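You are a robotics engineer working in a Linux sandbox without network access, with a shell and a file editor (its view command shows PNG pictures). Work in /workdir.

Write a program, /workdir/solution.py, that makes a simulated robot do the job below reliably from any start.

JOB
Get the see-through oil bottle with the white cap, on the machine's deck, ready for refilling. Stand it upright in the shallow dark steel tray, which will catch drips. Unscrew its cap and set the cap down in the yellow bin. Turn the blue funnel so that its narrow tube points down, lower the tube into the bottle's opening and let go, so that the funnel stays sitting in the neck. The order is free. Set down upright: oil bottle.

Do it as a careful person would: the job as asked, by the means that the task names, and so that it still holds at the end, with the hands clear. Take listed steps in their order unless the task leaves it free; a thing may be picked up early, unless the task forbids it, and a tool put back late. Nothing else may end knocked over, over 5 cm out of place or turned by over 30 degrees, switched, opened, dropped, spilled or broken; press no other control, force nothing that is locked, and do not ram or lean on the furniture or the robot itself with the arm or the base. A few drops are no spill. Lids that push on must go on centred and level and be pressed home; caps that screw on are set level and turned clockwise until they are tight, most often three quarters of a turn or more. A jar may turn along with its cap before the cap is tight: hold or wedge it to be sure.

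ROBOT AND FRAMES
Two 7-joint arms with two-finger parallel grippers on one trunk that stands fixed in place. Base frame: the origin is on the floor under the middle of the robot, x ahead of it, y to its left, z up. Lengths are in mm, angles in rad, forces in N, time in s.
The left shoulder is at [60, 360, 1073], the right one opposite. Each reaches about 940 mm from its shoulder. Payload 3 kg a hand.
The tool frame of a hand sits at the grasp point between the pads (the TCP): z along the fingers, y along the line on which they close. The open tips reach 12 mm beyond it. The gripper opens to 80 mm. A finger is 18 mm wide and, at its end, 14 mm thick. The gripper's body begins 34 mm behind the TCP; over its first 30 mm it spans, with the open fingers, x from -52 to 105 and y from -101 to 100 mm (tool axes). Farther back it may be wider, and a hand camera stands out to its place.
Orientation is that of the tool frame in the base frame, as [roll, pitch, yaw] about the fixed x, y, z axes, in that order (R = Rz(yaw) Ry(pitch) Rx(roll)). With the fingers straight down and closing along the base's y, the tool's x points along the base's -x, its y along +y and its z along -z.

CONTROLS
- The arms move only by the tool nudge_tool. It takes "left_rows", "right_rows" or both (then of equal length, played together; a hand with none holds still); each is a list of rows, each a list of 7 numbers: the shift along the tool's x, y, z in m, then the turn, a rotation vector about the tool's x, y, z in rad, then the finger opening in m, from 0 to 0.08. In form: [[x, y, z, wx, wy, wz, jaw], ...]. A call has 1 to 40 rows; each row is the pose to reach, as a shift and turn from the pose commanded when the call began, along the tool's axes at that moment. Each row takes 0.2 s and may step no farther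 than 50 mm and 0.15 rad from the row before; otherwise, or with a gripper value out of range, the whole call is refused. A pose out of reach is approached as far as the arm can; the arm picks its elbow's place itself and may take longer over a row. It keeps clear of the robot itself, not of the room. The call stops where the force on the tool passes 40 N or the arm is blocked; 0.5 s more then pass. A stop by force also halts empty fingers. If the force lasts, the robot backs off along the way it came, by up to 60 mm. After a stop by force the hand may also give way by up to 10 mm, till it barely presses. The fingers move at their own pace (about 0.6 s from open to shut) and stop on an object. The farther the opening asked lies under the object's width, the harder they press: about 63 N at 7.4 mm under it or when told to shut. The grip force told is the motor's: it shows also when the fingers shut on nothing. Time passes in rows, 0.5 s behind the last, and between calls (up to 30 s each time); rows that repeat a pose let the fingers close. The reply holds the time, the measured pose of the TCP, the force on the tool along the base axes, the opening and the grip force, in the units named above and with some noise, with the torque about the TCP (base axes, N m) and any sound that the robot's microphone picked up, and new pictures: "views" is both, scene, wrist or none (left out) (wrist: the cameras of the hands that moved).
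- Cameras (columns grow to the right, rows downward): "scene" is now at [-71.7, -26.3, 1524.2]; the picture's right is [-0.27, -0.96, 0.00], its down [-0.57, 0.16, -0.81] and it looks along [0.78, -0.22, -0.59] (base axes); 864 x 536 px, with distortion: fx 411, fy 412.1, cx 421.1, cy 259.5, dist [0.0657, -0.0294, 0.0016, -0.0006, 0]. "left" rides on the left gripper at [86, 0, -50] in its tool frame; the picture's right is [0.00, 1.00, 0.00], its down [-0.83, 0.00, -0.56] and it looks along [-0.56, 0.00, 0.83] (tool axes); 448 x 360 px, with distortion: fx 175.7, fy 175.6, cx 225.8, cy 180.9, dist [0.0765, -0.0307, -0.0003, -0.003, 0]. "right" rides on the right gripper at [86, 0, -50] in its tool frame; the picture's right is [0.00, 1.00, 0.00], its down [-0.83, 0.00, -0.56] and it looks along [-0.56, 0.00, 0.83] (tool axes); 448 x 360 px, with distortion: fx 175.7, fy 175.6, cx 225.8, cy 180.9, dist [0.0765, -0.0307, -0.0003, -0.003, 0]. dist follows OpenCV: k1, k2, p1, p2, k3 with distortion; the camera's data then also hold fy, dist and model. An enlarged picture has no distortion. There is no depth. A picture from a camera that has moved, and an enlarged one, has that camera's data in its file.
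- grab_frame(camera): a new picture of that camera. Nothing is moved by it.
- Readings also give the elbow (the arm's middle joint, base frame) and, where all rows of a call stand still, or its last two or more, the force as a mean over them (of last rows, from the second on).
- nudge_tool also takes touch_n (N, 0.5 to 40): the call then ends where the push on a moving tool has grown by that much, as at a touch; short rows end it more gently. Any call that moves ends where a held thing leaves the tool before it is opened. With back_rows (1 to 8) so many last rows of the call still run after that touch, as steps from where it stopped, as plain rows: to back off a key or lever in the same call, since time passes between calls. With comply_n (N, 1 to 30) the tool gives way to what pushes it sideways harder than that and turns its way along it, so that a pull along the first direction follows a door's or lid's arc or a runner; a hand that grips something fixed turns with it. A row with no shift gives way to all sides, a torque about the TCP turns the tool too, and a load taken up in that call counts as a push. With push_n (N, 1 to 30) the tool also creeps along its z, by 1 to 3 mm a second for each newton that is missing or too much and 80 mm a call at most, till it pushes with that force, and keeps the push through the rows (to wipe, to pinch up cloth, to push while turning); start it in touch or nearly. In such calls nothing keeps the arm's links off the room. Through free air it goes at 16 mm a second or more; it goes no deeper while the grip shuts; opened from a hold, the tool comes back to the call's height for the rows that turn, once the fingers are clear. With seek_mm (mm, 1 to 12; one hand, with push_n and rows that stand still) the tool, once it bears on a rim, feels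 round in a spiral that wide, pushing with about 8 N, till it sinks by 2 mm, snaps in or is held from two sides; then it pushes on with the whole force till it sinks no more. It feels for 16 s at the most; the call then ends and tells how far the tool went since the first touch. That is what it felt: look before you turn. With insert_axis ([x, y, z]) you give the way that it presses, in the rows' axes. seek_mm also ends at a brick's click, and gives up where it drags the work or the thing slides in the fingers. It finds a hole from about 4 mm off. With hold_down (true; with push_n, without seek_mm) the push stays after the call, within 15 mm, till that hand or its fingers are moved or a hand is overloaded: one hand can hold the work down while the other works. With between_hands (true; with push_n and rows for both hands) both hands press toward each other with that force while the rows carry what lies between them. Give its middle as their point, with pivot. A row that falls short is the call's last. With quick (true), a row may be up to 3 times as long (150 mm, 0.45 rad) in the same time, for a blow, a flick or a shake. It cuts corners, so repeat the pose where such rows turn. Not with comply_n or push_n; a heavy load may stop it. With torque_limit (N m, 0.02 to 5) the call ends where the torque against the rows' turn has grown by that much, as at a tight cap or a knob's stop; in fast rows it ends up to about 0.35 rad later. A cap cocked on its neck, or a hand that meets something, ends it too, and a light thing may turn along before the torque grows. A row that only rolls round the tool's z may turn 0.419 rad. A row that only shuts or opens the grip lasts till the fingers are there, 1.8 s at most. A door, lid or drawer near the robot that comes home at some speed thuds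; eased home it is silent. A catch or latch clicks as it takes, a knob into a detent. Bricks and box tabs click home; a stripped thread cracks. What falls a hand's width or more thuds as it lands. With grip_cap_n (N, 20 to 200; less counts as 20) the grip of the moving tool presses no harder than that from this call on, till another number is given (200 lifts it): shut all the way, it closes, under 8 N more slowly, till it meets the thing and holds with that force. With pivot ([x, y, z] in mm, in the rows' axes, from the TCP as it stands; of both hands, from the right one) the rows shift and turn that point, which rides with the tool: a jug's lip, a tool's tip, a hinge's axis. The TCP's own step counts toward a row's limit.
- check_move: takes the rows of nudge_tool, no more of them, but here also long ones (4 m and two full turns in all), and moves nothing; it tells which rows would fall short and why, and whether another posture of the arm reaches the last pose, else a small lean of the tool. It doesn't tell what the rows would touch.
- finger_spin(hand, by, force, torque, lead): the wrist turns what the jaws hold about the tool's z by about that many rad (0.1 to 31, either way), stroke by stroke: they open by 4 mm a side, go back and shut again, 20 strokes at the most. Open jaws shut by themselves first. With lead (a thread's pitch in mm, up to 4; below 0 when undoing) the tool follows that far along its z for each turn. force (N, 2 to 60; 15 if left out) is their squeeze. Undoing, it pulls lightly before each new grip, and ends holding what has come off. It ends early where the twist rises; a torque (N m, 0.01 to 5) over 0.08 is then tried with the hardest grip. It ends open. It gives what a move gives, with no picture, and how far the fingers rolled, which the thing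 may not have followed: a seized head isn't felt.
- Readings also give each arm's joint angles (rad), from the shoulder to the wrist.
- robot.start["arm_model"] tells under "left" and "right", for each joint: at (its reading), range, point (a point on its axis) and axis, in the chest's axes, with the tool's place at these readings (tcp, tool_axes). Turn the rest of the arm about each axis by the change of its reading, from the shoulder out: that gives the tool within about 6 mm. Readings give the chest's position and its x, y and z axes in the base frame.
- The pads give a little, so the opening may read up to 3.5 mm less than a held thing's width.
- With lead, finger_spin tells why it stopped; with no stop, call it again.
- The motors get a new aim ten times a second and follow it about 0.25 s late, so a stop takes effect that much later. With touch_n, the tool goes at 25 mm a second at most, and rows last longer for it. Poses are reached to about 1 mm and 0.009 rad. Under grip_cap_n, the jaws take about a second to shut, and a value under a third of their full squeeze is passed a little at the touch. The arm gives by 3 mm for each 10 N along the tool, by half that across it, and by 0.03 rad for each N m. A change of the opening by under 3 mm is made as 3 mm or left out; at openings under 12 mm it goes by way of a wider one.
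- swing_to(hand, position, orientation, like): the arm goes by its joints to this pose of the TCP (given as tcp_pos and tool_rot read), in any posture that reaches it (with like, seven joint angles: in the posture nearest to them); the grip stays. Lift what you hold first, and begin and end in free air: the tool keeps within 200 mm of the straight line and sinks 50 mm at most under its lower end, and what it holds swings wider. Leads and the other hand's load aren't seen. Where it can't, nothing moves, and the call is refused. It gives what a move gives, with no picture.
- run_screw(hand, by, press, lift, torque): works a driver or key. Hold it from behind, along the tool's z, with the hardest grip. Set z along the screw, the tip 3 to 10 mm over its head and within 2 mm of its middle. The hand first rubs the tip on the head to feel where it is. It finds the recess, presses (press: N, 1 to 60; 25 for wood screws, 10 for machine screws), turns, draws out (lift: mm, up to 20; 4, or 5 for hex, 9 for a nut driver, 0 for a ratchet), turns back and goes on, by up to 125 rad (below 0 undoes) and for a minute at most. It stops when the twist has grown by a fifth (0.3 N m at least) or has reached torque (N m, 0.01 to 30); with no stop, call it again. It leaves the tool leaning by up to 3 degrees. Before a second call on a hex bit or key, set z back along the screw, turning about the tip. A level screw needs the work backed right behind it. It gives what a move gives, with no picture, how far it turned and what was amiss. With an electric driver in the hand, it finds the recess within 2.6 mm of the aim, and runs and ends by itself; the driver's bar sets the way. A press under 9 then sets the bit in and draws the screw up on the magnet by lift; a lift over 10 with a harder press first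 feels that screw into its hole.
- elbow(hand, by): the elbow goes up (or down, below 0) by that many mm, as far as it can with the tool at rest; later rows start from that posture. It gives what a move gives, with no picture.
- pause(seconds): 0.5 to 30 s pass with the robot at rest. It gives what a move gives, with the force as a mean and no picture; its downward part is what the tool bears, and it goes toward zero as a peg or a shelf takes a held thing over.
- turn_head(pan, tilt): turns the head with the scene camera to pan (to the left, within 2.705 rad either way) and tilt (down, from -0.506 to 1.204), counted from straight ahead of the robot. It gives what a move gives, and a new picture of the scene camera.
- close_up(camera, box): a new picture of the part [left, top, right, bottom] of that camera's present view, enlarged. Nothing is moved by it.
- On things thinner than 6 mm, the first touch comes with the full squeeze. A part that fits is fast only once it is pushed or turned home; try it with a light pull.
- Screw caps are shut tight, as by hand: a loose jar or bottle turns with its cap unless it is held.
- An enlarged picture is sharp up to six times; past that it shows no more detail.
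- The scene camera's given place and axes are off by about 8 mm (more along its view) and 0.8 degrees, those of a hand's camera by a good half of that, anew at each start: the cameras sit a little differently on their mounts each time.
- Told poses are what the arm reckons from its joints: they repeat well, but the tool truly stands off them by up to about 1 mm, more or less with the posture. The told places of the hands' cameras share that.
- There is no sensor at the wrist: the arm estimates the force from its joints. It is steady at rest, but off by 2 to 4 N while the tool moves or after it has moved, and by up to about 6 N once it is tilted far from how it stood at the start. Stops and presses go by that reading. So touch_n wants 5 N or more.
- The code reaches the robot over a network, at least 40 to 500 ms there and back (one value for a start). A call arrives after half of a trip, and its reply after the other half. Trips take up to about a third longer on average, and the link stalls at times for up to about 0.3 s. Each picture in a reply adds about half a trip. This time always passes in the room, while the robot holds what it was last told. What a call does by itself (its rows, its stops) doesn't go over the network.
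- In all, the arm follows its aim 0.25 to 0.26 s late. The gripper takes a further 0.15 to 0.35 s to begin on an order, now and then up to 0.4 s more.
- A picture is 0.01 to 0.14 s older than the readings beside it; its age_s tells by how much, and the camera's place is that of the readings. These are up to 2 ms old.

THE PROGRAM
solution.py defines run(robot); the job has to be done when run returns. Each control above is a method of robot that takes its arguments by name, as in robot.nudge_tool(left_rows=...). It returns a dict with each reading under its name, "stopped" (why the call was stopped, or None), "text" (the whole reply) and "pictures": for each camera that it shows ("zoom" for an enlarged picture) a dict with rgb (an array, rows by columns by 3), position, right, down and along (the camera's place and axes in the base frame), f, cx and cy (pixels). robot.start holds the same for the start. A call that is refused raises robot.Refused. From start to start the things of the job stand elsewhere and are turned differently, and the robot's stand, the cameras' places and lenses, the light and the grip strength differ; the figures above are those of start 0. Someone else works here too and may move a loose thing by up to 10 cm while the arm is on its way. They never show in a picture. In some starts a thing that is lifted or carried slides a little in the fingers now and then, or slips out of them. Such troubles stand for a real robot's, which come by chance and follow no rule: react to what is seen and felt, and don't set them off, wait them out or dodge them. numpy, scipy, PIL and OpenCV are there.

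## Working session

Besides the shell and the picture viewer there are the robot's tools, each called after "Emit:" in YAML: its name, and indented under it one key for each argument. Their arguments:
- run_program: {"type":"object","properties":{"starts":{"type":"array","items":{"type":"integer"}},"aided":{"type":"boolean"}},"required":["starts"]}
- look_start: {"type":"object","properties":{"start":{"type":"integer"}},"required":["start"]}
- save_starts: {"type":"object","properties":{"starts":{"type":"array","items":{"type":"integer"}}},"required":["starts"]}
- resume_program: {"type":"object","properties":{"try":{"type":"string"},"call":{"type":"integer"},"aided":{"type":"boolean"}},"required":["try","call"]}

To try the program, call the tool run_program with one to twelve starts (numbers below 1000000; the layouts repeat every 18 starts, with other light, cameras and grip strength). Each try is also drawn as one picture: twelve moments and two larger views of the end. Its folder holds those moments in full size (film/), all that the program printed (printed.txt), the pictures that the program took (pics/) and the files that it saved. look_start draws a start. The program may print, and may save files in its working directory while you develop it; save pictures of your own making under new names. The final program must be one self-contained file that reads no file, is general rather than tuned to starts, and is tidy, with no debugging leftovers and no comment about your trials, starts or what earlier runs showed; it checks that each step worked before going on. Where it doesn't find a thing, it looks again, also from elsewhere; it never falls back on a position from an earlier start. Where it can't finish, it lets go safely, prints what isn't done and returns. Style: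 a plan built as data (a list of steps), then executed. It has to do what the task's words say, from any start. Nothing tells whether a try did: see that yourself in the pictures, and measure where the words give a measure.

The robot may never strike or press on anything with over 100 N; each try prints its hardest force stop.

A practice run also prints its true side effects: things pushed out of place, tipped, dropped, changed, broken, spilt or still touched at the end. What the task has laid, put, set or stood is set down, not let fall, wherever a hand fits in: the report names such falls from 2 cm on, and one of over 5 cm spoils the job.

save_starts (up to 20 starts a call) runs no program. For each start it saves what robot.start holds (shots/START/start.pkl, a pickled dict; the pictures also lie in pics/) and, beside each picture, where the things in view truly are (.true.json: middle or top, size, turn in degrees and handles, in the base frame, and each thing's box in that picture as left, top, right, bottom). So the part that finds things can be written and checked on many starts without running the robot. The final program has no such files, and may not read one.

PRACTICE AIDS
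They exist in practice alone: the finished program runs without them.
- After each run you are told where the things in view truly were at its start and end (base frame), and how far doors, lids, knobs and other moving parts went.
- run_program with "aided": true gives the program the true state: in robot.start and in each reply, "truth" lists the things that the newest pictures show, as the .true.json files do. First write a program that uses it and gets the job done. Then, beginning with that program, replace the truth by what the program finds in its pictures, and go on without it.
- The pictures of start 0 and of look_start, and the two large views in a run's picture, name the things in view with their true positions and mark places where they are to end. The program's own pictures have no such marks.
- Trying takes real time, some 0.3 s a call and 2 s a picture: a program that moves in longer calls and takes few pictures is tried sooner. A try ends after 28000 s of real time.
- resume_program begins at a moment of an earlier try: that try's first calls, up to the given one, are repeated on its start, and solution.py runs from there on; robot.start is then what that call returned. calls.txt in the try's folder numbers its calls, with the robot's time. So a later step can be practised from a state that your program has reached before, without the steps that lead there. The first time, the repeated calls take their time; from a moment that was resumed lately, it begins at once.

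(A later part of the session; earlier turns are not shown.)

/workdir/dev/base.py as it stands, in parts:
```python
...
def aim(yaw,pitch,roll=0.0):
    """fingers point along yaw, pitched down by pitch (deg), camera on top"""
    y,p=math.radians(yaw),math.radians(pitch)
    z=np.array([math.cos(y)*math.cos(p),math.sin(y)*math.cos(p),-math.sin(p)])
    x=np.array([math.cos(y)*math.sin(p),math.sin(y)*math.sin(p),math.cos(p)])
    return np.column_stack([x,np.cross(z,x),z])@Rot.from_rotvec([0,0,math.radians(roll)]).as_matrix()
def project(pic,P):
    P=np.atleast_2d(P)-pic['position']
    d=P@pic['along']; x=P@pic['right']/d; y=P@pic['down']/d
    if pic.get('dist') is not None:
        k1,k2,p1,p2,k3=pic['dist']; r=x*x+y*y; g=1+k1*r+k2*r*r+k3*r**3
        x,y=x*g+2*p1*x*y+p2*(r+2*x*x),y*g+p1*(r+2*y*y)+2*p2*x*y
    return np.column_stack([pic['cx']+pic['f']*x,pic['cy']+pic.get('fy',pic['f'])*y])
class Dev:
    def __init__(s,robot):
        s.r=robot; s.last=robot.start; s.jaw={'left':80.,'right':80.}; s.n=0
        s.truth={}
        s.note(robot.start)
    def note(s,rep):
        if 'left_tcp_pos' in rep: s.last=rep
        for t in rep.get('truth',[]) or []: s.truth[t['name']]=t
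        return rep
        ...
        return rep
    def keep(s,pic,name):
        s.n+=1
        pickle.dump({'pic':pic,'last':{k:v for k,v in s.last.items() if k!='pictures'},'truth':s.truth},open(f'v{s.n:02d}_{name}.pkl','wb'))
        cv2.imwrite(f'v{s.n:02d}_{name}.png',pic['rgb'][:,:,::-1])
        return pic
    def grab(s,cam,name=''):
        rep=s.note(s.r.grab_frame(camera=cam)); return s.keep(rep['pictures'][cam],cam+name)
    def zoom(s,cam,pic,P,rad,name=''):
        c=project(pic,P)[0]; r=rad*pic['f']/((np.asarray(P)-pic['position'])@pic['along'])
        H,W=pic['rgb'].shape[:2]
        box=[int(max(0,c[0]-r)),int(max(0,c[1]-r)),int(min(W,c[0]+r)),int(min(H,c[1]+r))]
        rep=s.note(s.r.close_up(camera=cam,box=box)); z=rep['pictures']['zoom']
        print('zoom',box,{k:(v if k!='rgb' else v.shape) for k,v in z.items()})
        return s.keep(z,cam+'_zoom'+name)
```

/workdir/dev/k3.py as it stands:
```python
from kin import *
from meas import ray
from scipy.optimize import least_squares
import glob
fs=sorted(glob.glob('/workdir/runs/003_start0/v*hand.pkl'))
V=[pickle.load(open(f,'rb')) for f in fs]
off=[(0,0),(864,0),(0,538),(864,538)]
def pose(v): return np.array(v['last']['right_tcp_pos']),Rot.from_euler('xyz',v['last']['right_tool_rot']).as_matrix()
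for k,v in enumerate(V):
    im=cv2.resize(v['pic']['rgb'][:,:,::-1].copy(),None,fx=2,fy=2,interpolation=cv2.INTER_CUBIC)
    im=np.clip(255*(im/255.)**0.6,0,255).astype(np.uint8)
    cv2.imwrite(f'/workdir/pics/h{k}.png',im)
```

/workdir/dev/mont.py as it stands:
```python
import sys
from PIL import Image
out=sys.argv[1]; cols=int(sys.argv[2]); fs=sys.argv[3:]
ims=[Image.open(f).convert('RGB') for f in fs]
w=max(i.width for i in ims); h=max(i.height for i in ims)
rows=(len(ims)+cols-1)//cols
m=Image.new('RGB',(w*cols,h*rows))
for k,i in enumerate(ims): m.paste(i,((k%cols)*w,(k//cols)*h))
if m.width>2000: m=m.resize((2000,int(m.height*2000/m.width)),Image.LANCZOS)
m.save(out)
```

View /workdir/pics/h3.png

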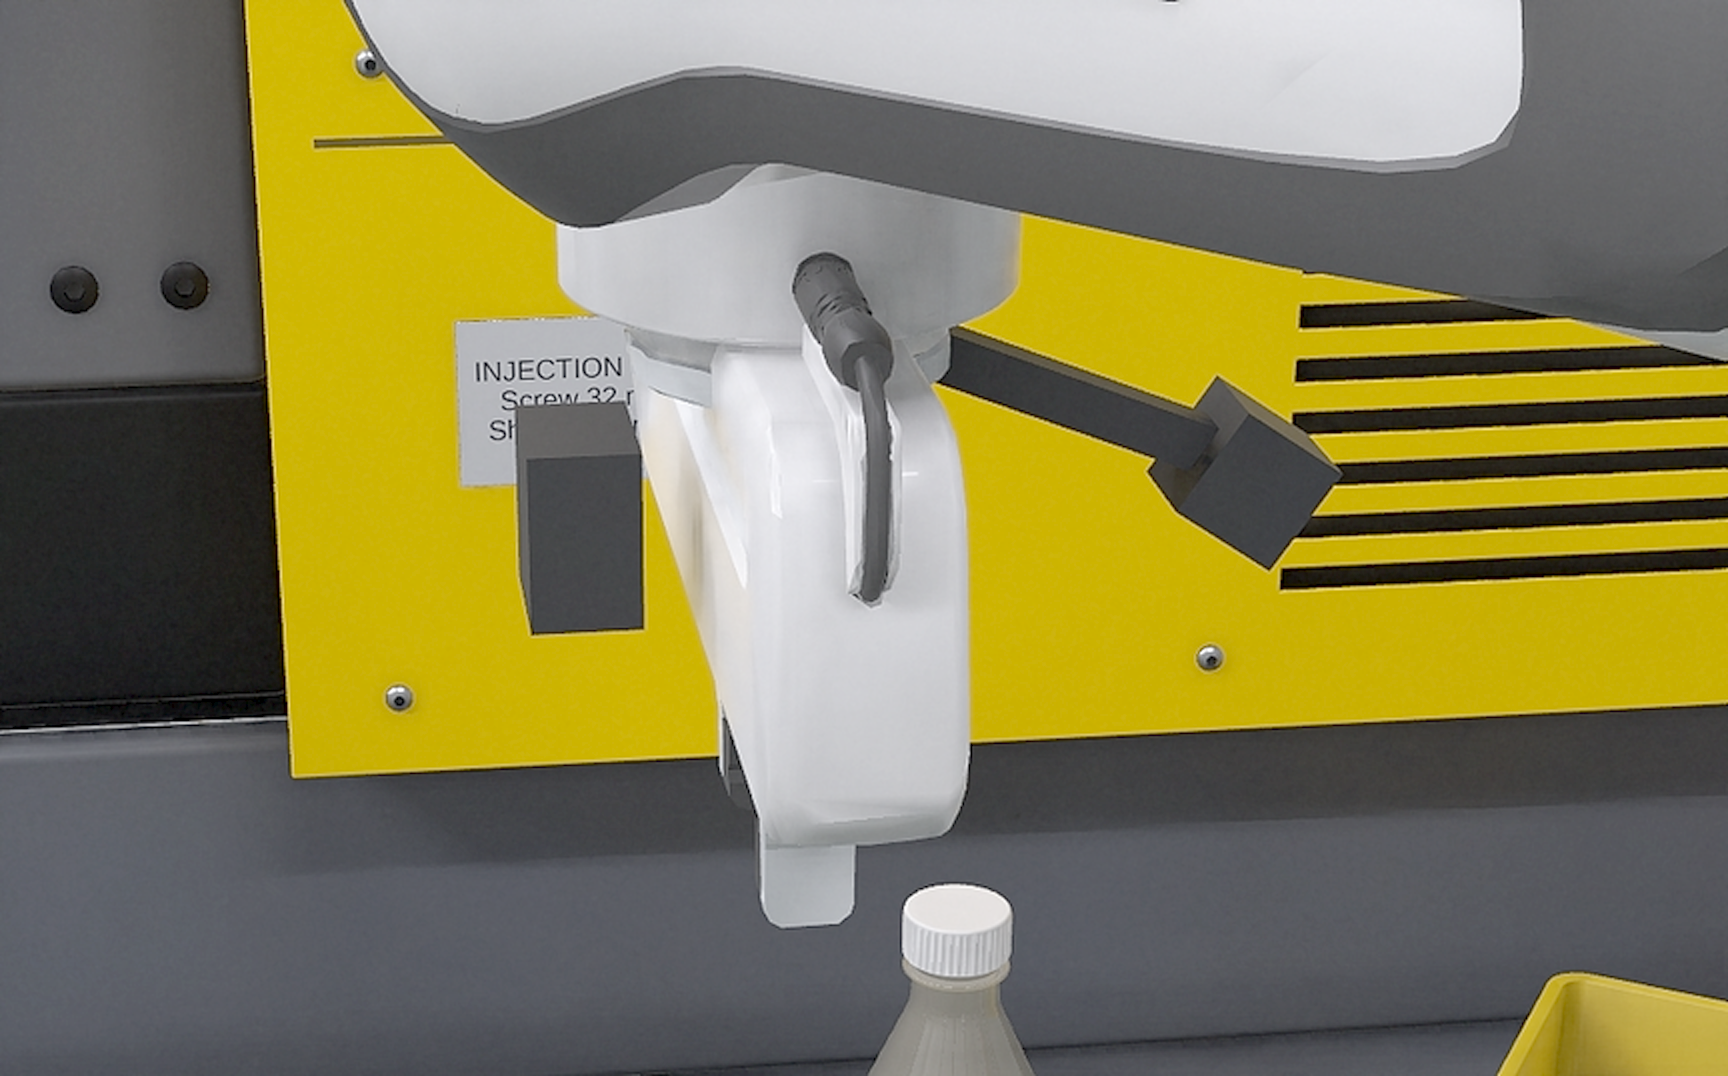

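View /workdir/pics/h0.png

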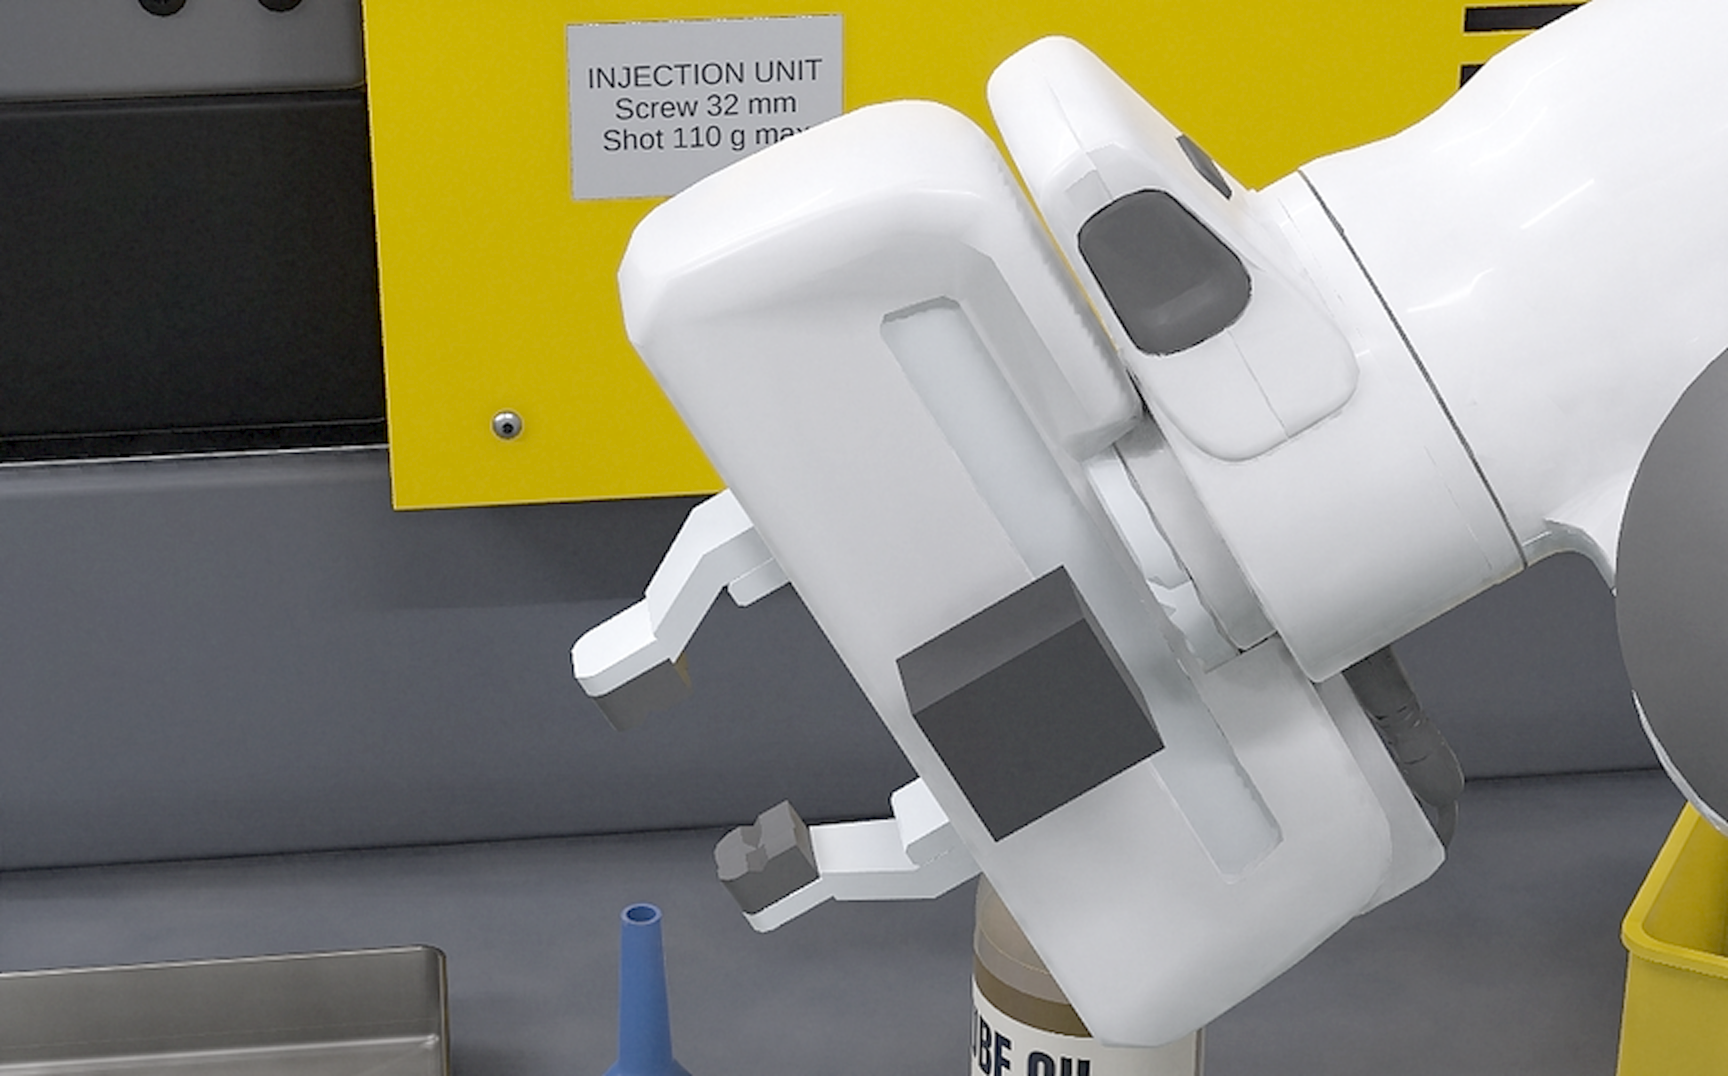

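```bash
cd /workdir; cat >> dev/k3.py <<'EOF'
def corr(pic,c):
    R=Rot.from_rotvec(c[3:6]).as_matrix(); q=dict(pic); q['position']=pic['position']+c[:3]
    for k in ('right','down','along'): q[k]=R@pic[k]
    return q
A=np.array([-0.56,0,0.829]); D=np.array([-0.829,0,-0.56]); Y=np.array([0,1.,0])
def res(x):
    c=x[:6]; x0,x1,z0,z1,hy=x[6:11]; cx,cz,ha,hd,cy=x[11:16]
    C=np.array([cx,0,cz])
    obs=[(3,[x0,hy,z0],(527,459)),(3,[x1,hy,z0],(641,455)),(3,[x0,hy,z1],(531,634)),(3,[x1,hy,z1],(643,628)),(3,[x0,-hy,z0],(516,406)),
     (3,C-ha*A+hd*D+cy*Y,(1248,414)),(3,C-ha*A-hd*D+cy*Y,(1341,473)),(3,C+ha*A-hd*D+cy*Y,(1270,570)),(3,C+ha*A+hd*D+cy*Y,(1177,511)),(3,C-ha*A+hd*D-cy*Y,(1217,376)),(3,C+ha*A+hd*D-cy*Y,(1148,472)),
     (0,[x0,-hy,z1],(913,715)),(0,[x0,-hy,z0],(1082,618)),(0,[x0,hy,z0],(1165,746)),(0,[x0,hy,z1],(997,842)),(0,[x1,-hy,z1],(897,659)),(0,[x1,-hy,z0],(1063,565)),
     (3,[0,34,12],(808,925)),
     (2,C-ha*A-hd*D+cy*Y,(437*2,(864-538)*2)),(2,C-ha*A-hd*D-cy*Y,(509*2,(861-538)*2)),
     (1,[x0,-hy,z1],((1223-864)*2,149*2)),(1,[x0,hy,z1],((1237-864)*2,181*2)),(1,[x0,hy,z0],((1314-864)*2,135*2))]
    r=[]
    for k,P,uv in obs:
        p,R=pose(V[k]); r+=list(project(corr(V[k]['pic'],c),p+R@np.array(P,float))[0]-np.array(uv)/2)
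    for k,P,uv in [(3,[868,-199,1061],(958,910)),(0,[860,-70,985],(641,914))]:
        r+=list(project(corr(V[k]['pic'],c),P)[0]-np.array(uv)/2)
    return np.r_[r,c[:3]/10,c[3:]/0.02]
s=least_squares(res,[0,0,0,0,0,0,-55,-32,-95,-50,20,94,-62,14,14,14])
print(s.x, s.fun.round(1))
for k,v in enumerate(V):
    im=cv2.imread(f'/workdir/pics/h{k}.png'); p,R=pose(v); pic=corr(v['pic'],s.x[:6])
    for y in (-101,101):
        for x in (-20,20):
            for z in (-34,-60,-100):
                u=project(pic,p+R@np.array([x,y,z]))[0]*2; cv2.circle(im,tuple(u.astype(int).tolist()),4,(0,0,255),-1)
    for y in (-34,-20,20,34):
        for x in (-9,9):
            for z in (12,-7):
                u=project(pic,p+R@np.array([x,y,z]))[0]*2; cv2.circle(im,tuple(u.astype(int).tolist()),3,(0,255,0),-1)
    cv2.imwrite(f'/workdir/pics/g{k}.png',im)
EOF
cd dev; python3 k3.py; cd ..; python3 dev/mont.py pics/m.png 2 pics/g?.png
```

```text
[  6.85   4.54  -0.08  -0.01  -0.02  -0.   -51.88 -30.01 -82.11 -46.73  16.13  93.46 -67.13  11.77  11.79  12.44] [-0.1 -0.9  0.2 -1.2 -0.4 -2.  -0.4 -1.6 -1.4 -1.3  0.9  0.6 -0.1  1.  -0.5 -0.1  0.5  0.5 -0.7  0.  -0.8 -1.   0.3 -0.7  0.7  0.4 -0.8  1.9 -0.2 -0.  -0.
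 -0.3 -0.8  0.6 -2.   0.4  3.7 -0.3  2.3 -0.6  1.2  1.  -3.8  2.2 -0.1  1.7 -7.   0.7  9.4 -1.1  0.7  0.5 -0.  -0.4 -0.9 -0.2]
```

View /workdir/pics/m.png

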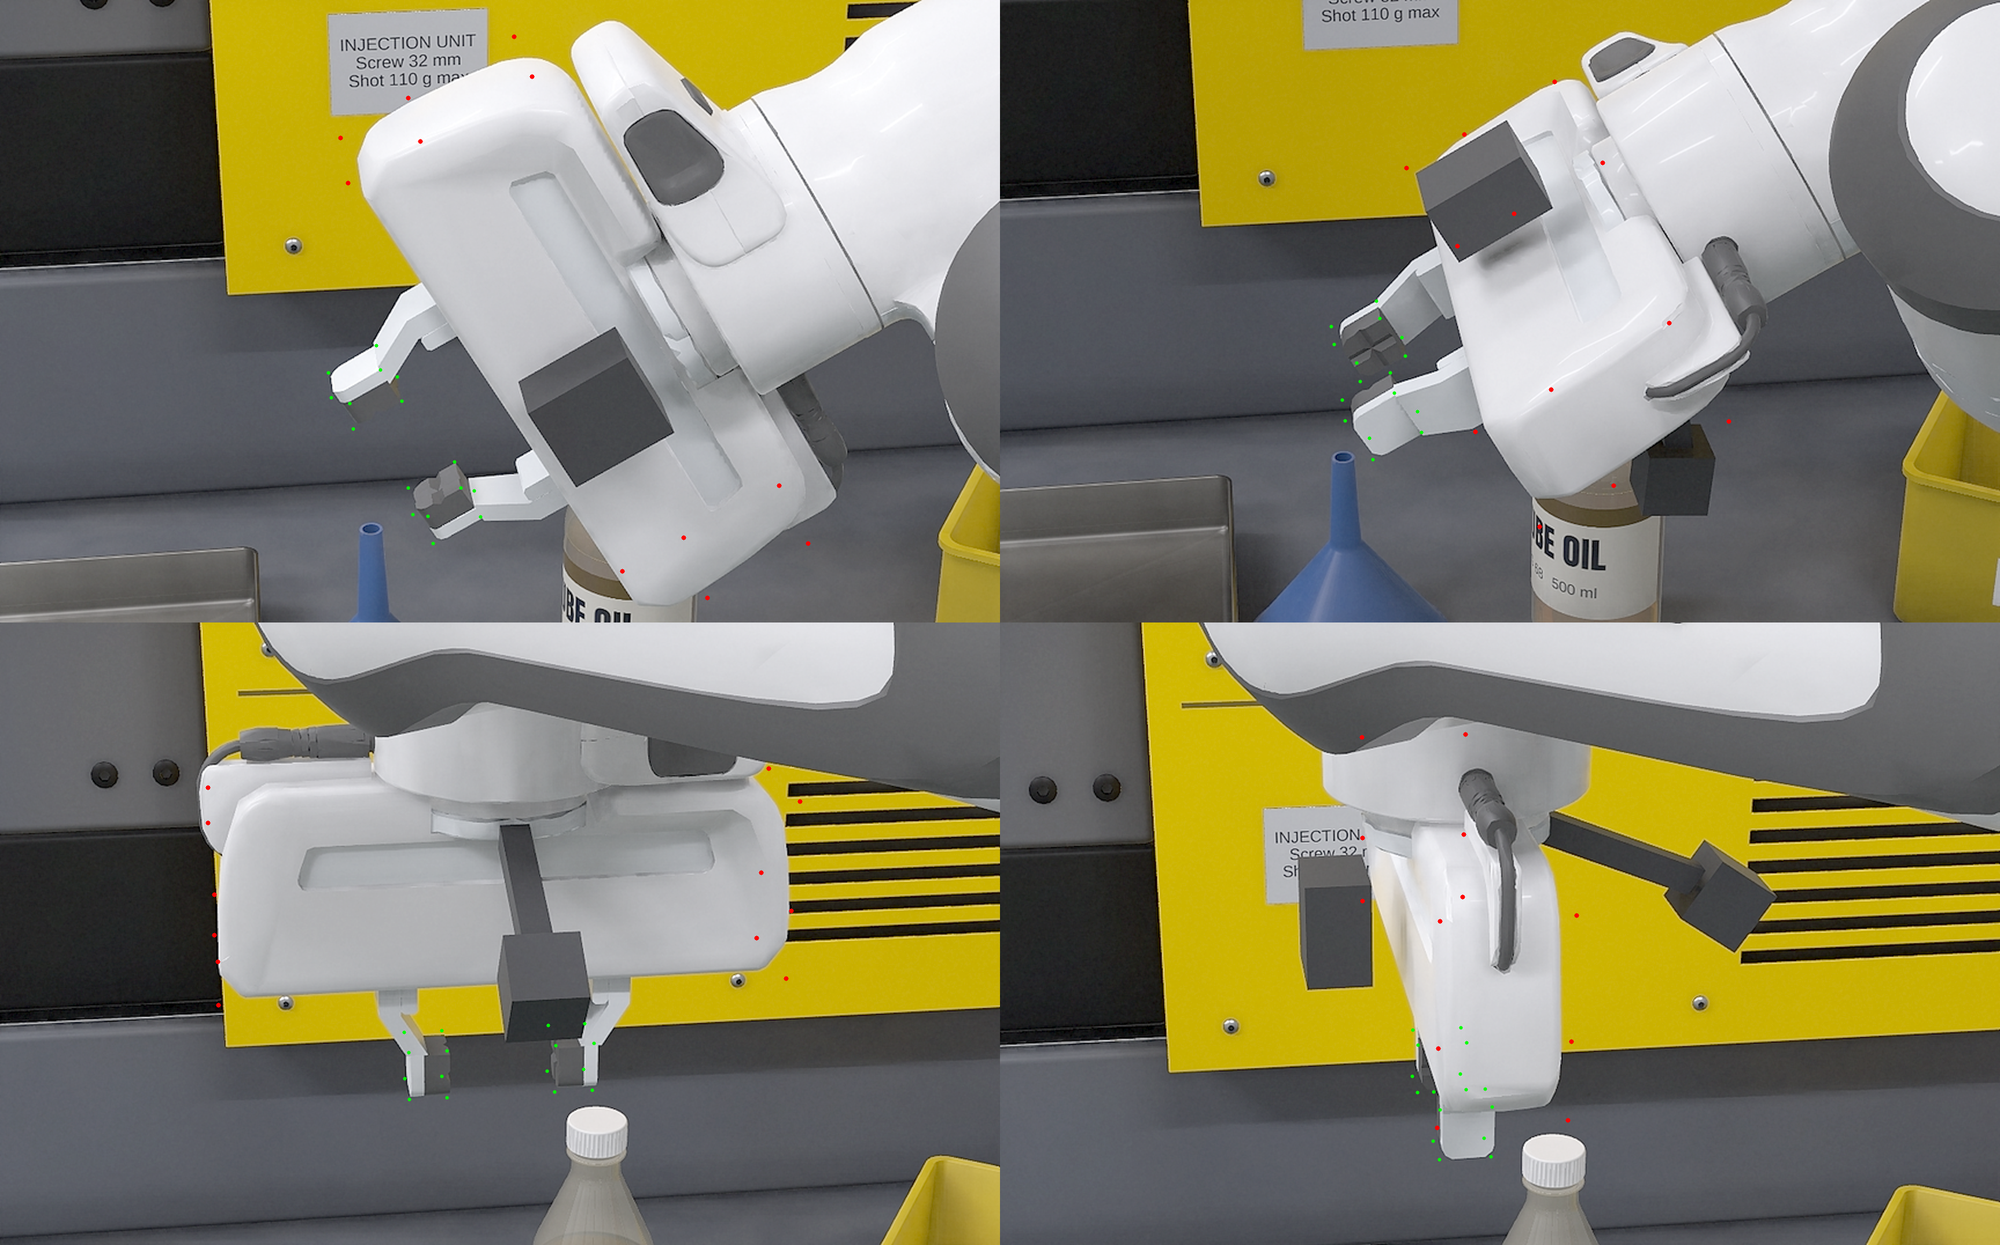

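```bash
cd /workdir; python3 - <<'EOF'
import re
s=open('dev/base.py').read()
s=s[:s.index('class Dev:')]+'''
def rz(deg): return Rot.from_rotvec([0,0,math.radians(deg)]).as_matrix()
UP=np.array([0,0,1.])
class Dev:
    def __init__(s,robot):
        s.r=robot; s.last=robot.start; s.n=0
        s.jaw={h:(80. if robot.start[h+'_grasp_force']<3 else 0.) for h in ('left','right')}
        for h in s.jaw:
            if s.jaw[h]: s.jaw[h]=min(80.,robot.start[h+'_gripper_width'])
        s.truth={}
        s.note(robot.start); s.cmd={h:s.pose(h) for h in s.jaw}
    def note(s,rep):
        if 'left_tcp_pos' in rep: s.last=rep
        for t in rep.get('truth',[]) or []: s.truth[t['name']]=t
        return rep
    def pose(s,h):
        return np.array(s.last[h+'_tcp_pos'],float),Rot.from_euler('xyz',s.last[h+'_tool_rot']).as_matrix()
    def show(s,h,tag=''):
        l=s.last; p,R=s.pose(h); c,C=s.cmd[h]
        print(tag,h[0],'t',l['clock'],l[h+'_tcp_pos'],'err',(p-c).round(1),Rot.from_matrix(R@C.T).as_rotvec().round(3),'F',l[h+'_contact_force'],'T',l[h+'_wrist_torque'],'w',l[h+'_gripper_width'],l[h+'_grasp_force'],'q',np.round(l[h+'_joint angles'],2).tolist())
        extra=[x for x in l['text'].split('\\n') if not x.startswith(('left_','right_','clock','chest','head pan'))]
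        if extra: print('    >>',extra)
    def path(s,h,way,step=35,turn=0.12):
        p0,R0=s.cmd[h]; out=[]
        for p,R in way:
            p=p0 if p is None else np.asarray(p,float); R=R0 if R is None else R
            w=Rot.from_matrix(R0.T@R).as_rotvec()
            n=max(1,math.ceil(np.linalg.norm(p-p0)/step),math.ceil(np.linalg.norm(w)/turn))
            out+=[(p0+(p-p0)*k/n,R0@Rot.from_rotvec(w*k/n).as_matrix()) for k in range(1,n+1)]
            p0,R0=p,R
        return out
    def play(s,h,poses,tag='move',**kw):
        while poses:
            part,poses=poses[:40],poses[40:]
            p0,R0=s.cmd[h]
            rows=[[*map(float,R0.T@(p-p0)/1000),*map(float,Rot.from_matrix(R0.T@R).as_rotvec()),s.jaw[h]/1000] for p,R in part]
            rep=s.note(s.r.nudge_tool(**{h+'_rows':rows},**kw)); s.cmd[h]=part[-1]; s.show(h,tag)
            if rep['stopped'] or np.linalg.norm(s.pose(h)[0]-s.cmd[h][0])>5:
                s.cmd[h]=s.pose(h); print('   RESYNC',rep['stopped']); break
        return rep
    def move(s,h,p=None,R=None,jaw=None,step=35,turn=0.12,hold=0,tag='move',**kw):
        if jaw is not None: s.jaw[h]=jaw
        P=s.path(h,[(p,R)],step,turn)
        return s.play(h,P+[P[-1]]*hold,tag,**kw)
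    def swing(s,h,p,R,like=None):
        kw={} if like is None else {'like':[float(v) for v in like]}
        s.note(s.r.swing_to(hand=h,position=[float(v) for v in p],orientation=[float(v) for v in Rot.from_matrix(R).as_euler('xyz')],**kw))
        s.cmd[h]=(np.asarray(p,float),R); s.show(h,'swing')
        if np.linalg.norm(s.pose(h)[0]-s.cmd[h][0])>3: s.cmd[h]=s.pose(h)
'''+s[s.index('    def keep('):]
s=s.replace("        print('zoom',box,{k:(v if k!='rgb' else v.shape) for k,v in z.items()})\n","")
s+='''    def tell(s,*names):
        for n in names:
            t=s.truth.get(n); print('   truth',n,t and (t['centre'],t['yaw'],t['tilt']))
'''
open('dev/base.py','w').write(s)
EOF
cat > dev/e3.py <<'EOF'
B,C,F,TR,BIN='lube oil bottle','lube oil bottle cap','funnel','purge tray','yellow regrind bin'
def run(robot):
    d=Dev(robot)
    d.note(robot.turn_head(pan=-0.05,tilt=0.55))
    d.move('left',[620,330,1150],aim(0,90,180))
    b=np.array(d.truth[B]['centre']); cap=np.array([b[0],b[1],1058.])
    az=math.degrees(math.atan2(b[1]+360,b[0]-60)); R=aim(az,45,180)
    d.move('right',cap-110*R[:,2],R,jaw=70)
    d.grab('right')
    d.move('right',cap-2*R[:,2],step=20)
    d.move('right',jaw=0,hold=3)
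    d.grab('right')
    d.move('right',d.cmd['right'][0]+[0,0,135],step=20)
    spot=np.array([845,55,1058.+4])
    R2=aim(30,45,180)
    d.move('right',spot-2*R2[:,2]+[0,0,130],R2,step=25)
    d.move('right',spot-2*R2[:,2]+[0,0,12],step=25,hold=2)
    d.move('right',spot-2*R2[:,2]+[0,0,-8],step=2,touch_n=5)
    pic=d.grab('scene'); d.tell(B,C)
    d.move('right',jaw=48,hold=2)
    pic=d.grab('scene'); d.tell(B,C)
    b=np.array(d.truth[B]['centre'])
    RL=aim(-70,3); pl=np.array([b[0],b[1],953.])-5*RL[:,2]
    d.move('left',[700,300,1100],aim(-70,60,90))
    d.move('left',pl-110*RL[:,2]+[0,0,30],RL)
    d.grab('left')
    d.move('left',pl-70*RL[:,2])
    d.grab('left')
    d.move('left',pl,step=10,hold=1)
    d.move('left',jaw=0,hold=3)
    d.grab('left')
    pic=d.grab('scene'); d.tell(B,C)
    d.zoom('scene',pic,cap*[0,0,1]+[b[0],b[1],-50],160)
EOF
cat dev/base.py dev/e3.py > solution.py
```

```text
(no output)
```

Emit:
run_program:
  starts: [0]
  aided: true

```text
start 0: the program ran to its end; ended at 37 s after 24 calls; force stops 0; side effects: oil bottle is still touched; picture: runs/004_start0/film.png
truly, at the start (base frame, mm): lube oil bottle middle [868.0, -199.0, 959.0], turned -148.0 degrees; purge tray middle [890.0, 150.0, 880.0], turned 0.0 degrees; yellow regrind bin middle [863.0, -490.0, 910.0], turned -123.0 degrees; funnel middle [860.0, -70.0, 922.0], turned -90.0 degrees; oil bottle top [868.0, -199.0, 864.0], turned -148.0 degrees; lube oil bottle cap middle [868.0, -199.0, 1053.0], turned -148.0 degrees
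truly, at the end (base frame, mm): lube oil bottle middle [843.0, 54.0, 963.0], turned -126.0 degrees; purge tray middle [890.0, 150.0, 880.0], turned 0.0 degrees; yellow regrind bin middle [863.0, -490.0, 910.0], turned -123.0 degrees; funnel middle [860.0, -70.0, 922.0], turned -90.0 degrees; oil bottle top [843.0, 54.0, 868.0], turned -126.0 degrees; lube oil bottle cap middle [843.0, 54.0, 1057.0], turned -126.0 degrees; work gloves middle [868.0, 448.0, 873.0], turned -85.0 degrees
truly, parts that move: injection unit slides from 0 (shut) to 240 (open) mm: 0 at the start, 0 to 0 on the way, 0 at the end
bout the tool's z of: [2.443, -4.014]"]
move r t 20.7 [844.0, 54.2, 1063.7] err [ 0.2 -0.1  8.3] [-0.001 -0.001 -0.003] F [0.5, 2.3, -2.3] T [0.08, 0.03, -0.1] w 32.4 62.8 q [0.38, 0.86, 0.16, 1.12, -0.17, 0.4, 0.04]
    >> ["right joints allow a turn about the tool's z of: [2.443, -4.014]", "stopped in row 9 (right hand): the force on the tool changed by as much as was asked; the commanded pose now lies on the row's line, as far along as the tool got"]
   RESYNC stopped in row 9 (right hand): the force on the tool changed by as much as was asked; the commanded pose now lies on the row's line, as far along as the tool got
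   truth lube oil bottle ([844.0, 54.0, 963.0], -126.0, 0)
   truth lube oil bottle cap ([845.0, 55.0, 1058.0], -126.0, 0)
move r t 22.8 [844.0, 54.2, 1063.7] err [0. 0. 0.] [-0.001 -0.001 -0.001] F [0.3, 2.6, 0.4] T [0.09, 0.06, -0.13] w 48.3 0.1 q [0.38, 0.86, 0.16, 1.11, -0.17, 0.4, 0.04]
    >> ["right joints allow a turn about the tool's z of: [2.443, -4.014]"]
   truth lube oil bottle ([843.0, 54.0, 963.0], -126.0, 0)
   truth lube oil bottle cap ([843.0, 54.0, 1057.0], -126.0, 0)
move l t 25.0 [700.0, 299.7, 1100.6] err [ 0.  -0.3  0.6] [ 0.001 -0.004 -0.001] F [1.5, -1.1, 0.4] T [0.03, 0.29, 0.08] w 80.1 0.1 q [0.11, 0.18, -0.14, 1.83, 0.62, 1.03, 0.02]
    >> ["left joints allow a turn about the tool's z of: [3.665, -2.094]"]
move l t 28.9 [803.8, 162.8, 989.2] err [0.1 0.9 0.2] [-0.001 -0.001 -0.003] F [-0.3, 0.2, -1.9] T [0.07, 0.3, 0.23] w 80.1 0.1 q [-0.06, 0.74, 0.14, 1.56, 1.73, 1.19, 0.81]
    >> ["left joints allow a turn about the tool's z of: [4.363, -1.222]"]
move l t 31.0 [817.3, 124.1, 958.7] err [-0.1 -0.3  1.8] [ 0.001 -0.    -0.004] F [-0.4, 0.8, -1.4] T [0.01, 0.11, 0.14] w 80.1 0.1 q [-0.01, 0.84, 0.16, 1.46, 1.75, 1.13, 0.79]
    >> ["left joints allow a turn about the tool's z of: [4.363, -1.222]"]
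move l t 34.4 [841.1, 59.1, 953.4] err [-0.2  0.4  0.1] [-0.    -0.    -0.004] F [0.0, 0.0, -1.5] T [0.08, 0.2, 0.26] w 80.1 0.0 q [0.08, 0.97, 0.18, 1.25, 1.76, 1.03, 0.85]
    >> ["left joints allow a turn about the tool's z of: [4.538, -1.222]"]
move l t 36.3 [841.2, 59.1, 953.4] err [-0.1  0.4  0.1] [-0.001  0.001 -0.002] F [-0.2, -0.3, -1.4] T [0.1, 0.2, 0.28] w 70.8 63.1 q [0.08, 0.97, 0.18, 1.25, 1.76, 1.03, 0.85]
    >> ["left joints allow a turn about the tool's z of: [4.538, -1.222]"]
   truth lube oil bottle ([843.0, 54.0, 963.0], -126.0, 0)
   truth lube oil bottle cap ([843.0, 54.0, 1057.0], -126.0, 0)
```

```bash
cd /workdir; head -22 runs/004_start0/printed.txt; tail -3 runs/004_start0/calls.txt; ls runs/004_start0/*.png; python3 dev/mont.py pics/m.png 3 runs/004_start0/v0{1,2,5,6,7}*.png runs/004_start0/v09*.png
```

```text
move l t 3.8 [619.7, 330.6, 1150.4] err [-0.3  0.6  0.4] [-0.002  0.001 -0.002] F [-0.2, -1.0, 0.7] T [0.02, 0.1, 0.03] w 80.1 0.0 q [0.18, -0.0, -0.13, 1.87, 0.0, 1.28, 0.05]
    >> ["left joints allow a turn about the tool's z of: [3.665, -1.92]"]
move r t 6.4 [791.2, -214.6, 1135.0] err [-0.5 -0.4 -0.8] [-0.001  0.001  0.003] F [0.3, 0.4, 0.7] T [0.2, -0.02, 0.09] w 69.9 0.1 q [0.09, 0.28, 0.11, 1.84, -0.08, 0.23, 0.05]
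    >> ["right joints allow a turn about the tool's z of: [2.793, -4.363]"]
move r t 8.6 [867.1, -199.4, 1060.4] err [ 0.5 -0.1  1. ] [-0.001 -0.001  0.003] F [0.4, 2.1, 0.7] T [0.0, 0.01, -0.11] w 69.9 0.2 q [0.13, 0.61, 0.07, 1.54, -0.11, 0.21, 0.07]
    >> ["right joints allow a turn about the tool's z of: [2.618, -4.363]"]
move r t 10.7 [866.8, -199.5, 1059.5] err [ 0.2 -0.2  0.1] [-0.003 -0.002  0.005] F [0.7, 0.3, 0.5] T [0.13, -0.06, -0.07] w 32.4 63.0 q [0.13, 0.61, 0.07, 1.54, -0.11, 0.2, 0.07]
    >> ["right joints allow a turn about the tool's z of: [2.618, -4.363]"]
move r t 13.1 [867.0, -199.8, 1193.3] err [ 0.4 -0.5 -1.1] [-0.001  0.001  0.002] F [0.5, 2.1, -4.7] T [0.13, 0.02, -0.25] w 32.4 63.0 q [0.12, 0.5, 0.1, 1.37, -0.08, 0.49, 0.04]
    >> ["right joints allow a turn about the tool's z of: [2.443, -4.014]"]
move r t 16.1 [844.3, 54.6, 1192.2] err [ 0.5  0.3 -1.2] [-0.002  0.001 -0.003] F [-0.7, 1.9, -4.9] T [0.14, 0.01, -0.12] w 32.4 62.5 q [0.39, 0.84, 0.19, 0.82, -0.15, 0.71, 0.01]
    >> ["right joints allow a turn about the tool's z of: [2.269, -3.84]"]
move r t 18.2 [844.2, 54.1, 1075.2] err [ 0.4 -0.2 -0.2] [-0.001 -0.001 -0.004] F [-1.6, 2.2, -2.7] T [0.05, 0.05, -0.15] w 32.4 62.9 q [0.38, 0.85, 0.17, 1.1, -0.16, 0.42, 0.04]
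    >> ["right joints allow a turn about the tool's z of: [2.443, -4.014]"]
move r t 20.7 [844.0, 54.2, 1063.7] err [ 0.2 -0.1  8.3] [-0.001 -0.001 -0.003] F [0.5, 2.3, -2.3] T [0.08, 0.03, -0.1] w 32.4 62.8 q [0.38, 0.86, 0.16, 1.12, -0.17, 0.4, 0.04]
    >> ["right joints allow a turn about the tool's z of: [2.443, -4.014]", "stopped in row 9 (right hand): the force on the tool changed by as much as was asked; the commanded pose now lies on the row's line, as far along as the tool got"]
   RESYNC stopped in row 9 (right hand): the force on the tool changed by as much as was asked; the commanded pose now lies on the row's line, as far along as the tool got
   truth lube oil bottle ([844.0, 54.0, 963.0], -126.0, 0)
   truth lube oil bottle cap ([845.0, 55.0, 1058.0], -126.0, 0)
move r t 22.8 [844.0, 54.2, 1063.7] err [0. 0. 0.] [-0.001 -0.001 -0.001] F [0.3, 2.6, 0.4] T [0.09, 0.06, -0.13] w 48.3 0.1 q [0.38, 0.86, 0.16, 1.11, -0.17, 0.4, 0.04]
    >> ["right joints allow a turn about the tool's z of: [2.443, -4.014]"]
   truth lube oil bottle ([843.0, 54.0, 963.0], -126.0, 0)
22 36.4 s grab_frame
23 36.7 s grab_frame
24 37.0 s close_up
runs/004_start0/film.png
runs/004_start0/v01_right.png
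runs/004_start0/v02_right.png
runs/004_start0/v03_scene.png
runs/004_start0/v04_scene.png
runs/004_start0/v05_left.png
runs/004_start0/v06_left.png
runs/004_start0/v07_left.png
runs/004_start0/v08_scene.png
runs/004_start0/v09_scene_zoom.png
```

View /workdir/pics/m.png

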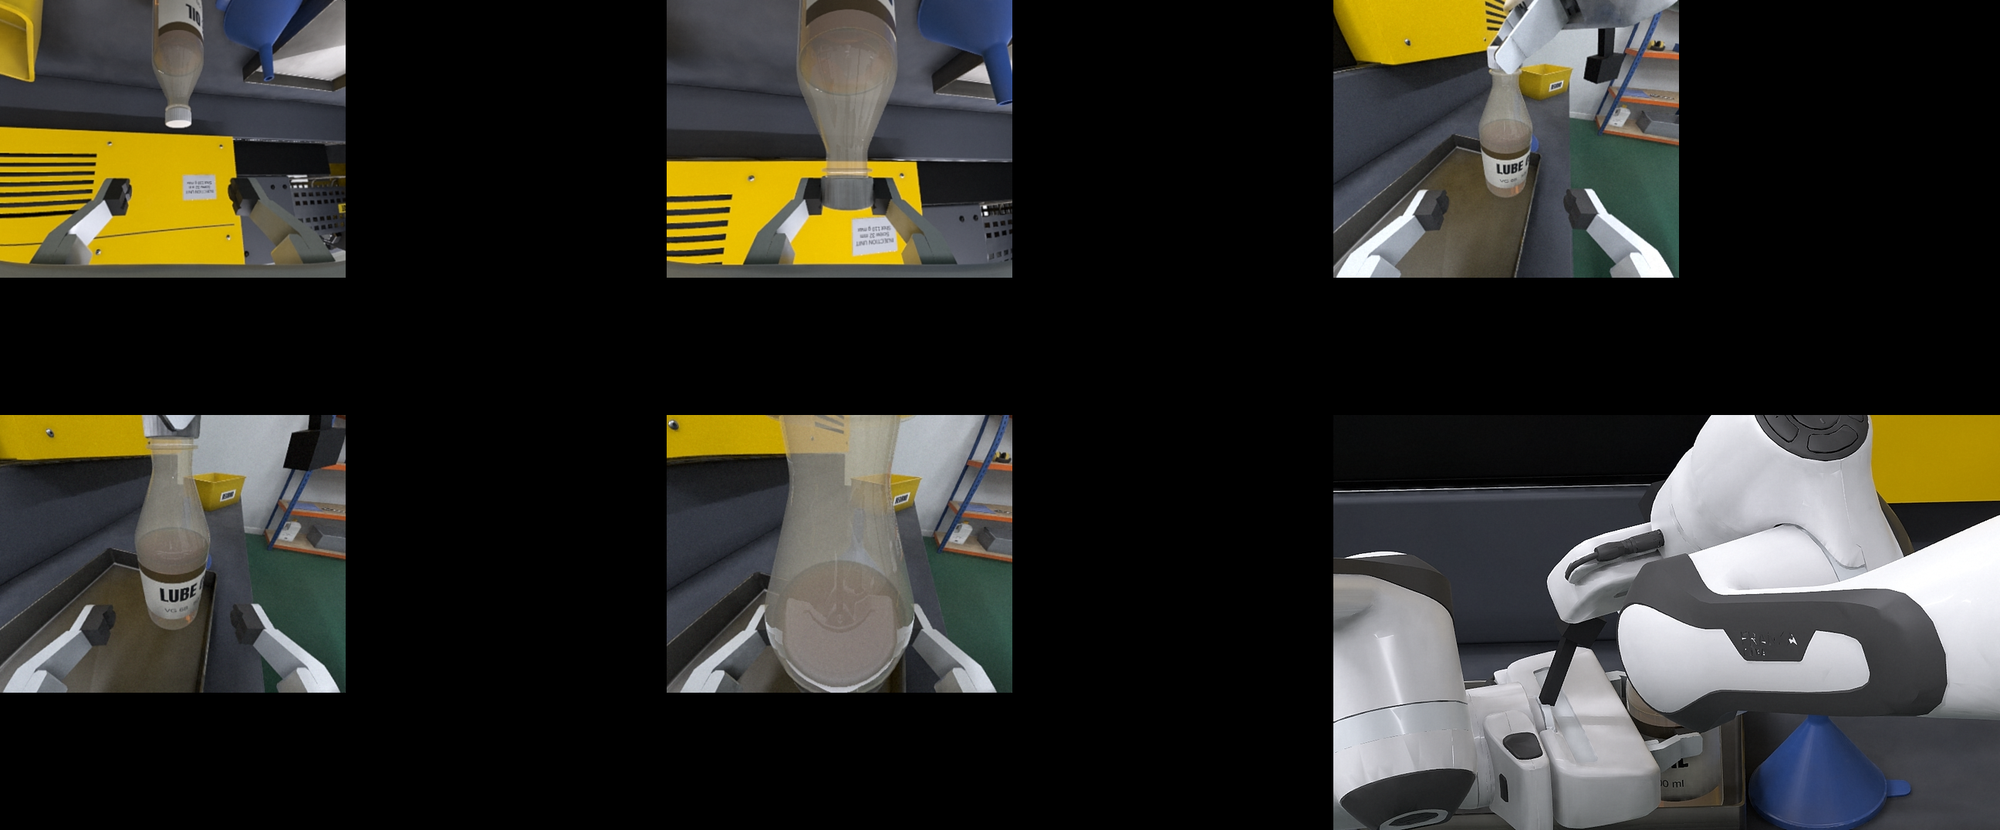

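```bash
cd /workdir; sed -i "s/'clock','chest','head pan'))\]/'clock','chest','head pan','left joints allow','right joints allow'))]/" dev/base.py; cat > dev/e4.py <<'EOF'
B,C,F,TR,BIN='lube oil bottle','lube oil bottle cap','funnel','purge tray','yellow regrind bin'
def run(robot):
    d=Dev(robot)
    d.jaw['right']=48
    cap=np.array([843,54,1062.])
    def at(az,dz=0):
        R=aim(az,45,180); return cap-2*R[:,2]+[0,0,dz],R
    az=30
    for k in range(10):
        a0,a1=10,65
        d.jaw['right']=46
        d.play('right',[at(a) for a in np.linspace(az,a0,9)[1:]],'back')
        d.move('right',jaw=0,hold=1,tag='shut')
        if k==0:
            for a in (13,16,20,25,35):
                d.play('right',[at(a)]*2,'turn %d'%a)
            a0=35
        d.play('right',[at(a) for a in np.linspace(a0,a1,9)[1:]],'turn')
        az=a1
        d.move('right',d.cmd['right'][0]+[0,0,3],hold=1,tag='pull')
        d.note(robot.grab_frame(camera='right')); d.tell(B,C)
        if d.last['right_contact_force'][2]>-3:
            d.move('right',d.cmd['right'][0]+[0,0,20],step=2,touch_n=8,tag='pull')
            if not d.last['stopped']: break
        d.play('right',[at(az)]*1,'relax')
        d.move('right',jaw=46,hold=1,tag='open')
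    d.grab('right'); d.grab('left'); d.grab('scene'); d.tell(B,C)
EOF
cat dev/base.py dev/e4.py > solution.py
```

```text
(no output)
```

Emit:
resume_program:
  try: "runs/004_start0"
  call: 24
  aided: true

```text
start 0: the program crashed; ended at 46 s after 7 calls; force stops 0; side effects: oil bottle is still touched; oil bottle/cap is still touched; picture: runs/005_start0/film.png
truly, at the start (base frame, mm): lube oil bottle middle [868.0, -199.0, 959.0], turned -148.0 degrees; purge tray middle [890.0, 150.0, 880.0], turned 0.0 degrees; yellow regrind bin middle [863.0, -490.0, 910.0], turned -123.0 degrees; funnel middle [860.0, -70.0, 922.0], turned -90.0 degrees; oil bottle top [868.0, -199.0, 864.0], turned -148.0 degrees; lube oil bottle cap middle [868.0, -199.0, 1053.0], turned -148.0 degrees
truly, at the end (base frame, mm): lube oil bottle middle [843.0, 54.0, 963.0], turned -125.0 degrees; purge tray middle [890.0, 150.0, 880.0], turned 0.0 degrees; yellow regrind bin middle [863.0, -490.0, 910.0], turned -123.0 degrees; funnel middle [860.0, -70.0, 922.0], turned -90.0 degrees; oil bottle top [843.0, 54.0, 868.0], turned -125.0 degrees; lube oil bottle cap middle [843.0, 54.0, 1058.0], turned -112.0 degrees; work gloves middle [868.0, 448.0, 873.0], turned -85.0 degrees
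truly, parts that move: injection unit slides from 0 (shut) to 240 (open) mm: 0 at the start, 0 to 0 on the way, 0 at the end
back r t 39.5 [842.1, 53.4, 1064.1] err [ 0.5 -0.4  0.7] [0.005 0.004 0.009] F [-0.4, 3.7, -0.7] T [-0.27, 0.01, -0.13] w 45.3 0.1 q [0.61, 0.86, -0.17, 1.08, -0.26, 0.48, 0.55]
shut r t 41.4 [841.6, 53.5, 1064.1] err [-0.  -0.3  0.7] [0.004 0.002 0.001] F [0.3, 1.6, -1.2] T [0.1, -0.14, -0.14] w 32.4 63.4 q [0.61, 0.86, -0.18, 1.08, -0.26, 0.48, 0.56]
turn 13 r t 42.5 [841.8, 52.9, 1064.1] err [ 0.2 -0.8  0.7] [ 0.006  0.003 -0.018] F [-0.8, 1.7, 1.6] T [0.14, -0.1, -0.89] w 32.4 62.6 q [0.59, 0.86, -0.15, 1.09, -0.25, 0.46, 0.52]
turn 16 r t 43.6 [841.9, 53.2, 1064.1] err [ 0.3 -0.4  0.7] [ 0.004  0.003 -0.022] F [-0.6, 4.2, 2.4] T [-0.1, 0.01, -1.05] w 32.4 62.8 q [0.56, 0.85, -0.11, 1.1, -0.24, 0.44, 0.44]
turn 20 r t 44.7 [841.8, 53.1, 1064.2] err [ 0.1 -0.4  0.8] [ 0.002  0.003 -0.022] F [2.6, 3.4, 2.4] T [-0.01, 0.06, -0.96] w 32.4 62.3 q [0.52, 0.84, -0.04, 1.12, -0.22, 0.42, 0.34]
turn 25 r t 45.8 [841.9, 53.2, 1064.2] err [ 0.2 -0.2  0.8] [-0.002  0.001 -0.015] F [1.5, 1.4, 2.9] T [-0.03, 0.11, -0.64] w 32.4 62.4 q [0.45, 0.84, 0.05, 1.13, -0.19, 0.4, 0.19]
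Traceback (most recent call last):
  File "solution.py", line 103, in run
    d.play('right',[at(a)]*2,'turn %d'%a)
    ~~~~~~^^^^^^^^^^^^^^^^^^^^^^^^^^^^^^^
  File "solution.py", line 59, in play
    rep=s.note(s.r.nudge_tool(**{h+'_rows':rows},**kw)); s.cmd[h]=part[-1]; s.show(h,tag)
               ~~~~~~~~~~~~~~^^^^^^^^^^^^^^^^^^^^^^^^^
Refused: row 1 steps farther than a row can; nothing moved
```

```bash
cd /workdir; sed -i "s/for a in (13,16,20,25,35):/for a in (13,16,20,25,30,35):/" dev/e4.py; cat dev/base.py dev/e4.py > solution.py
```

```text
(no output)
```

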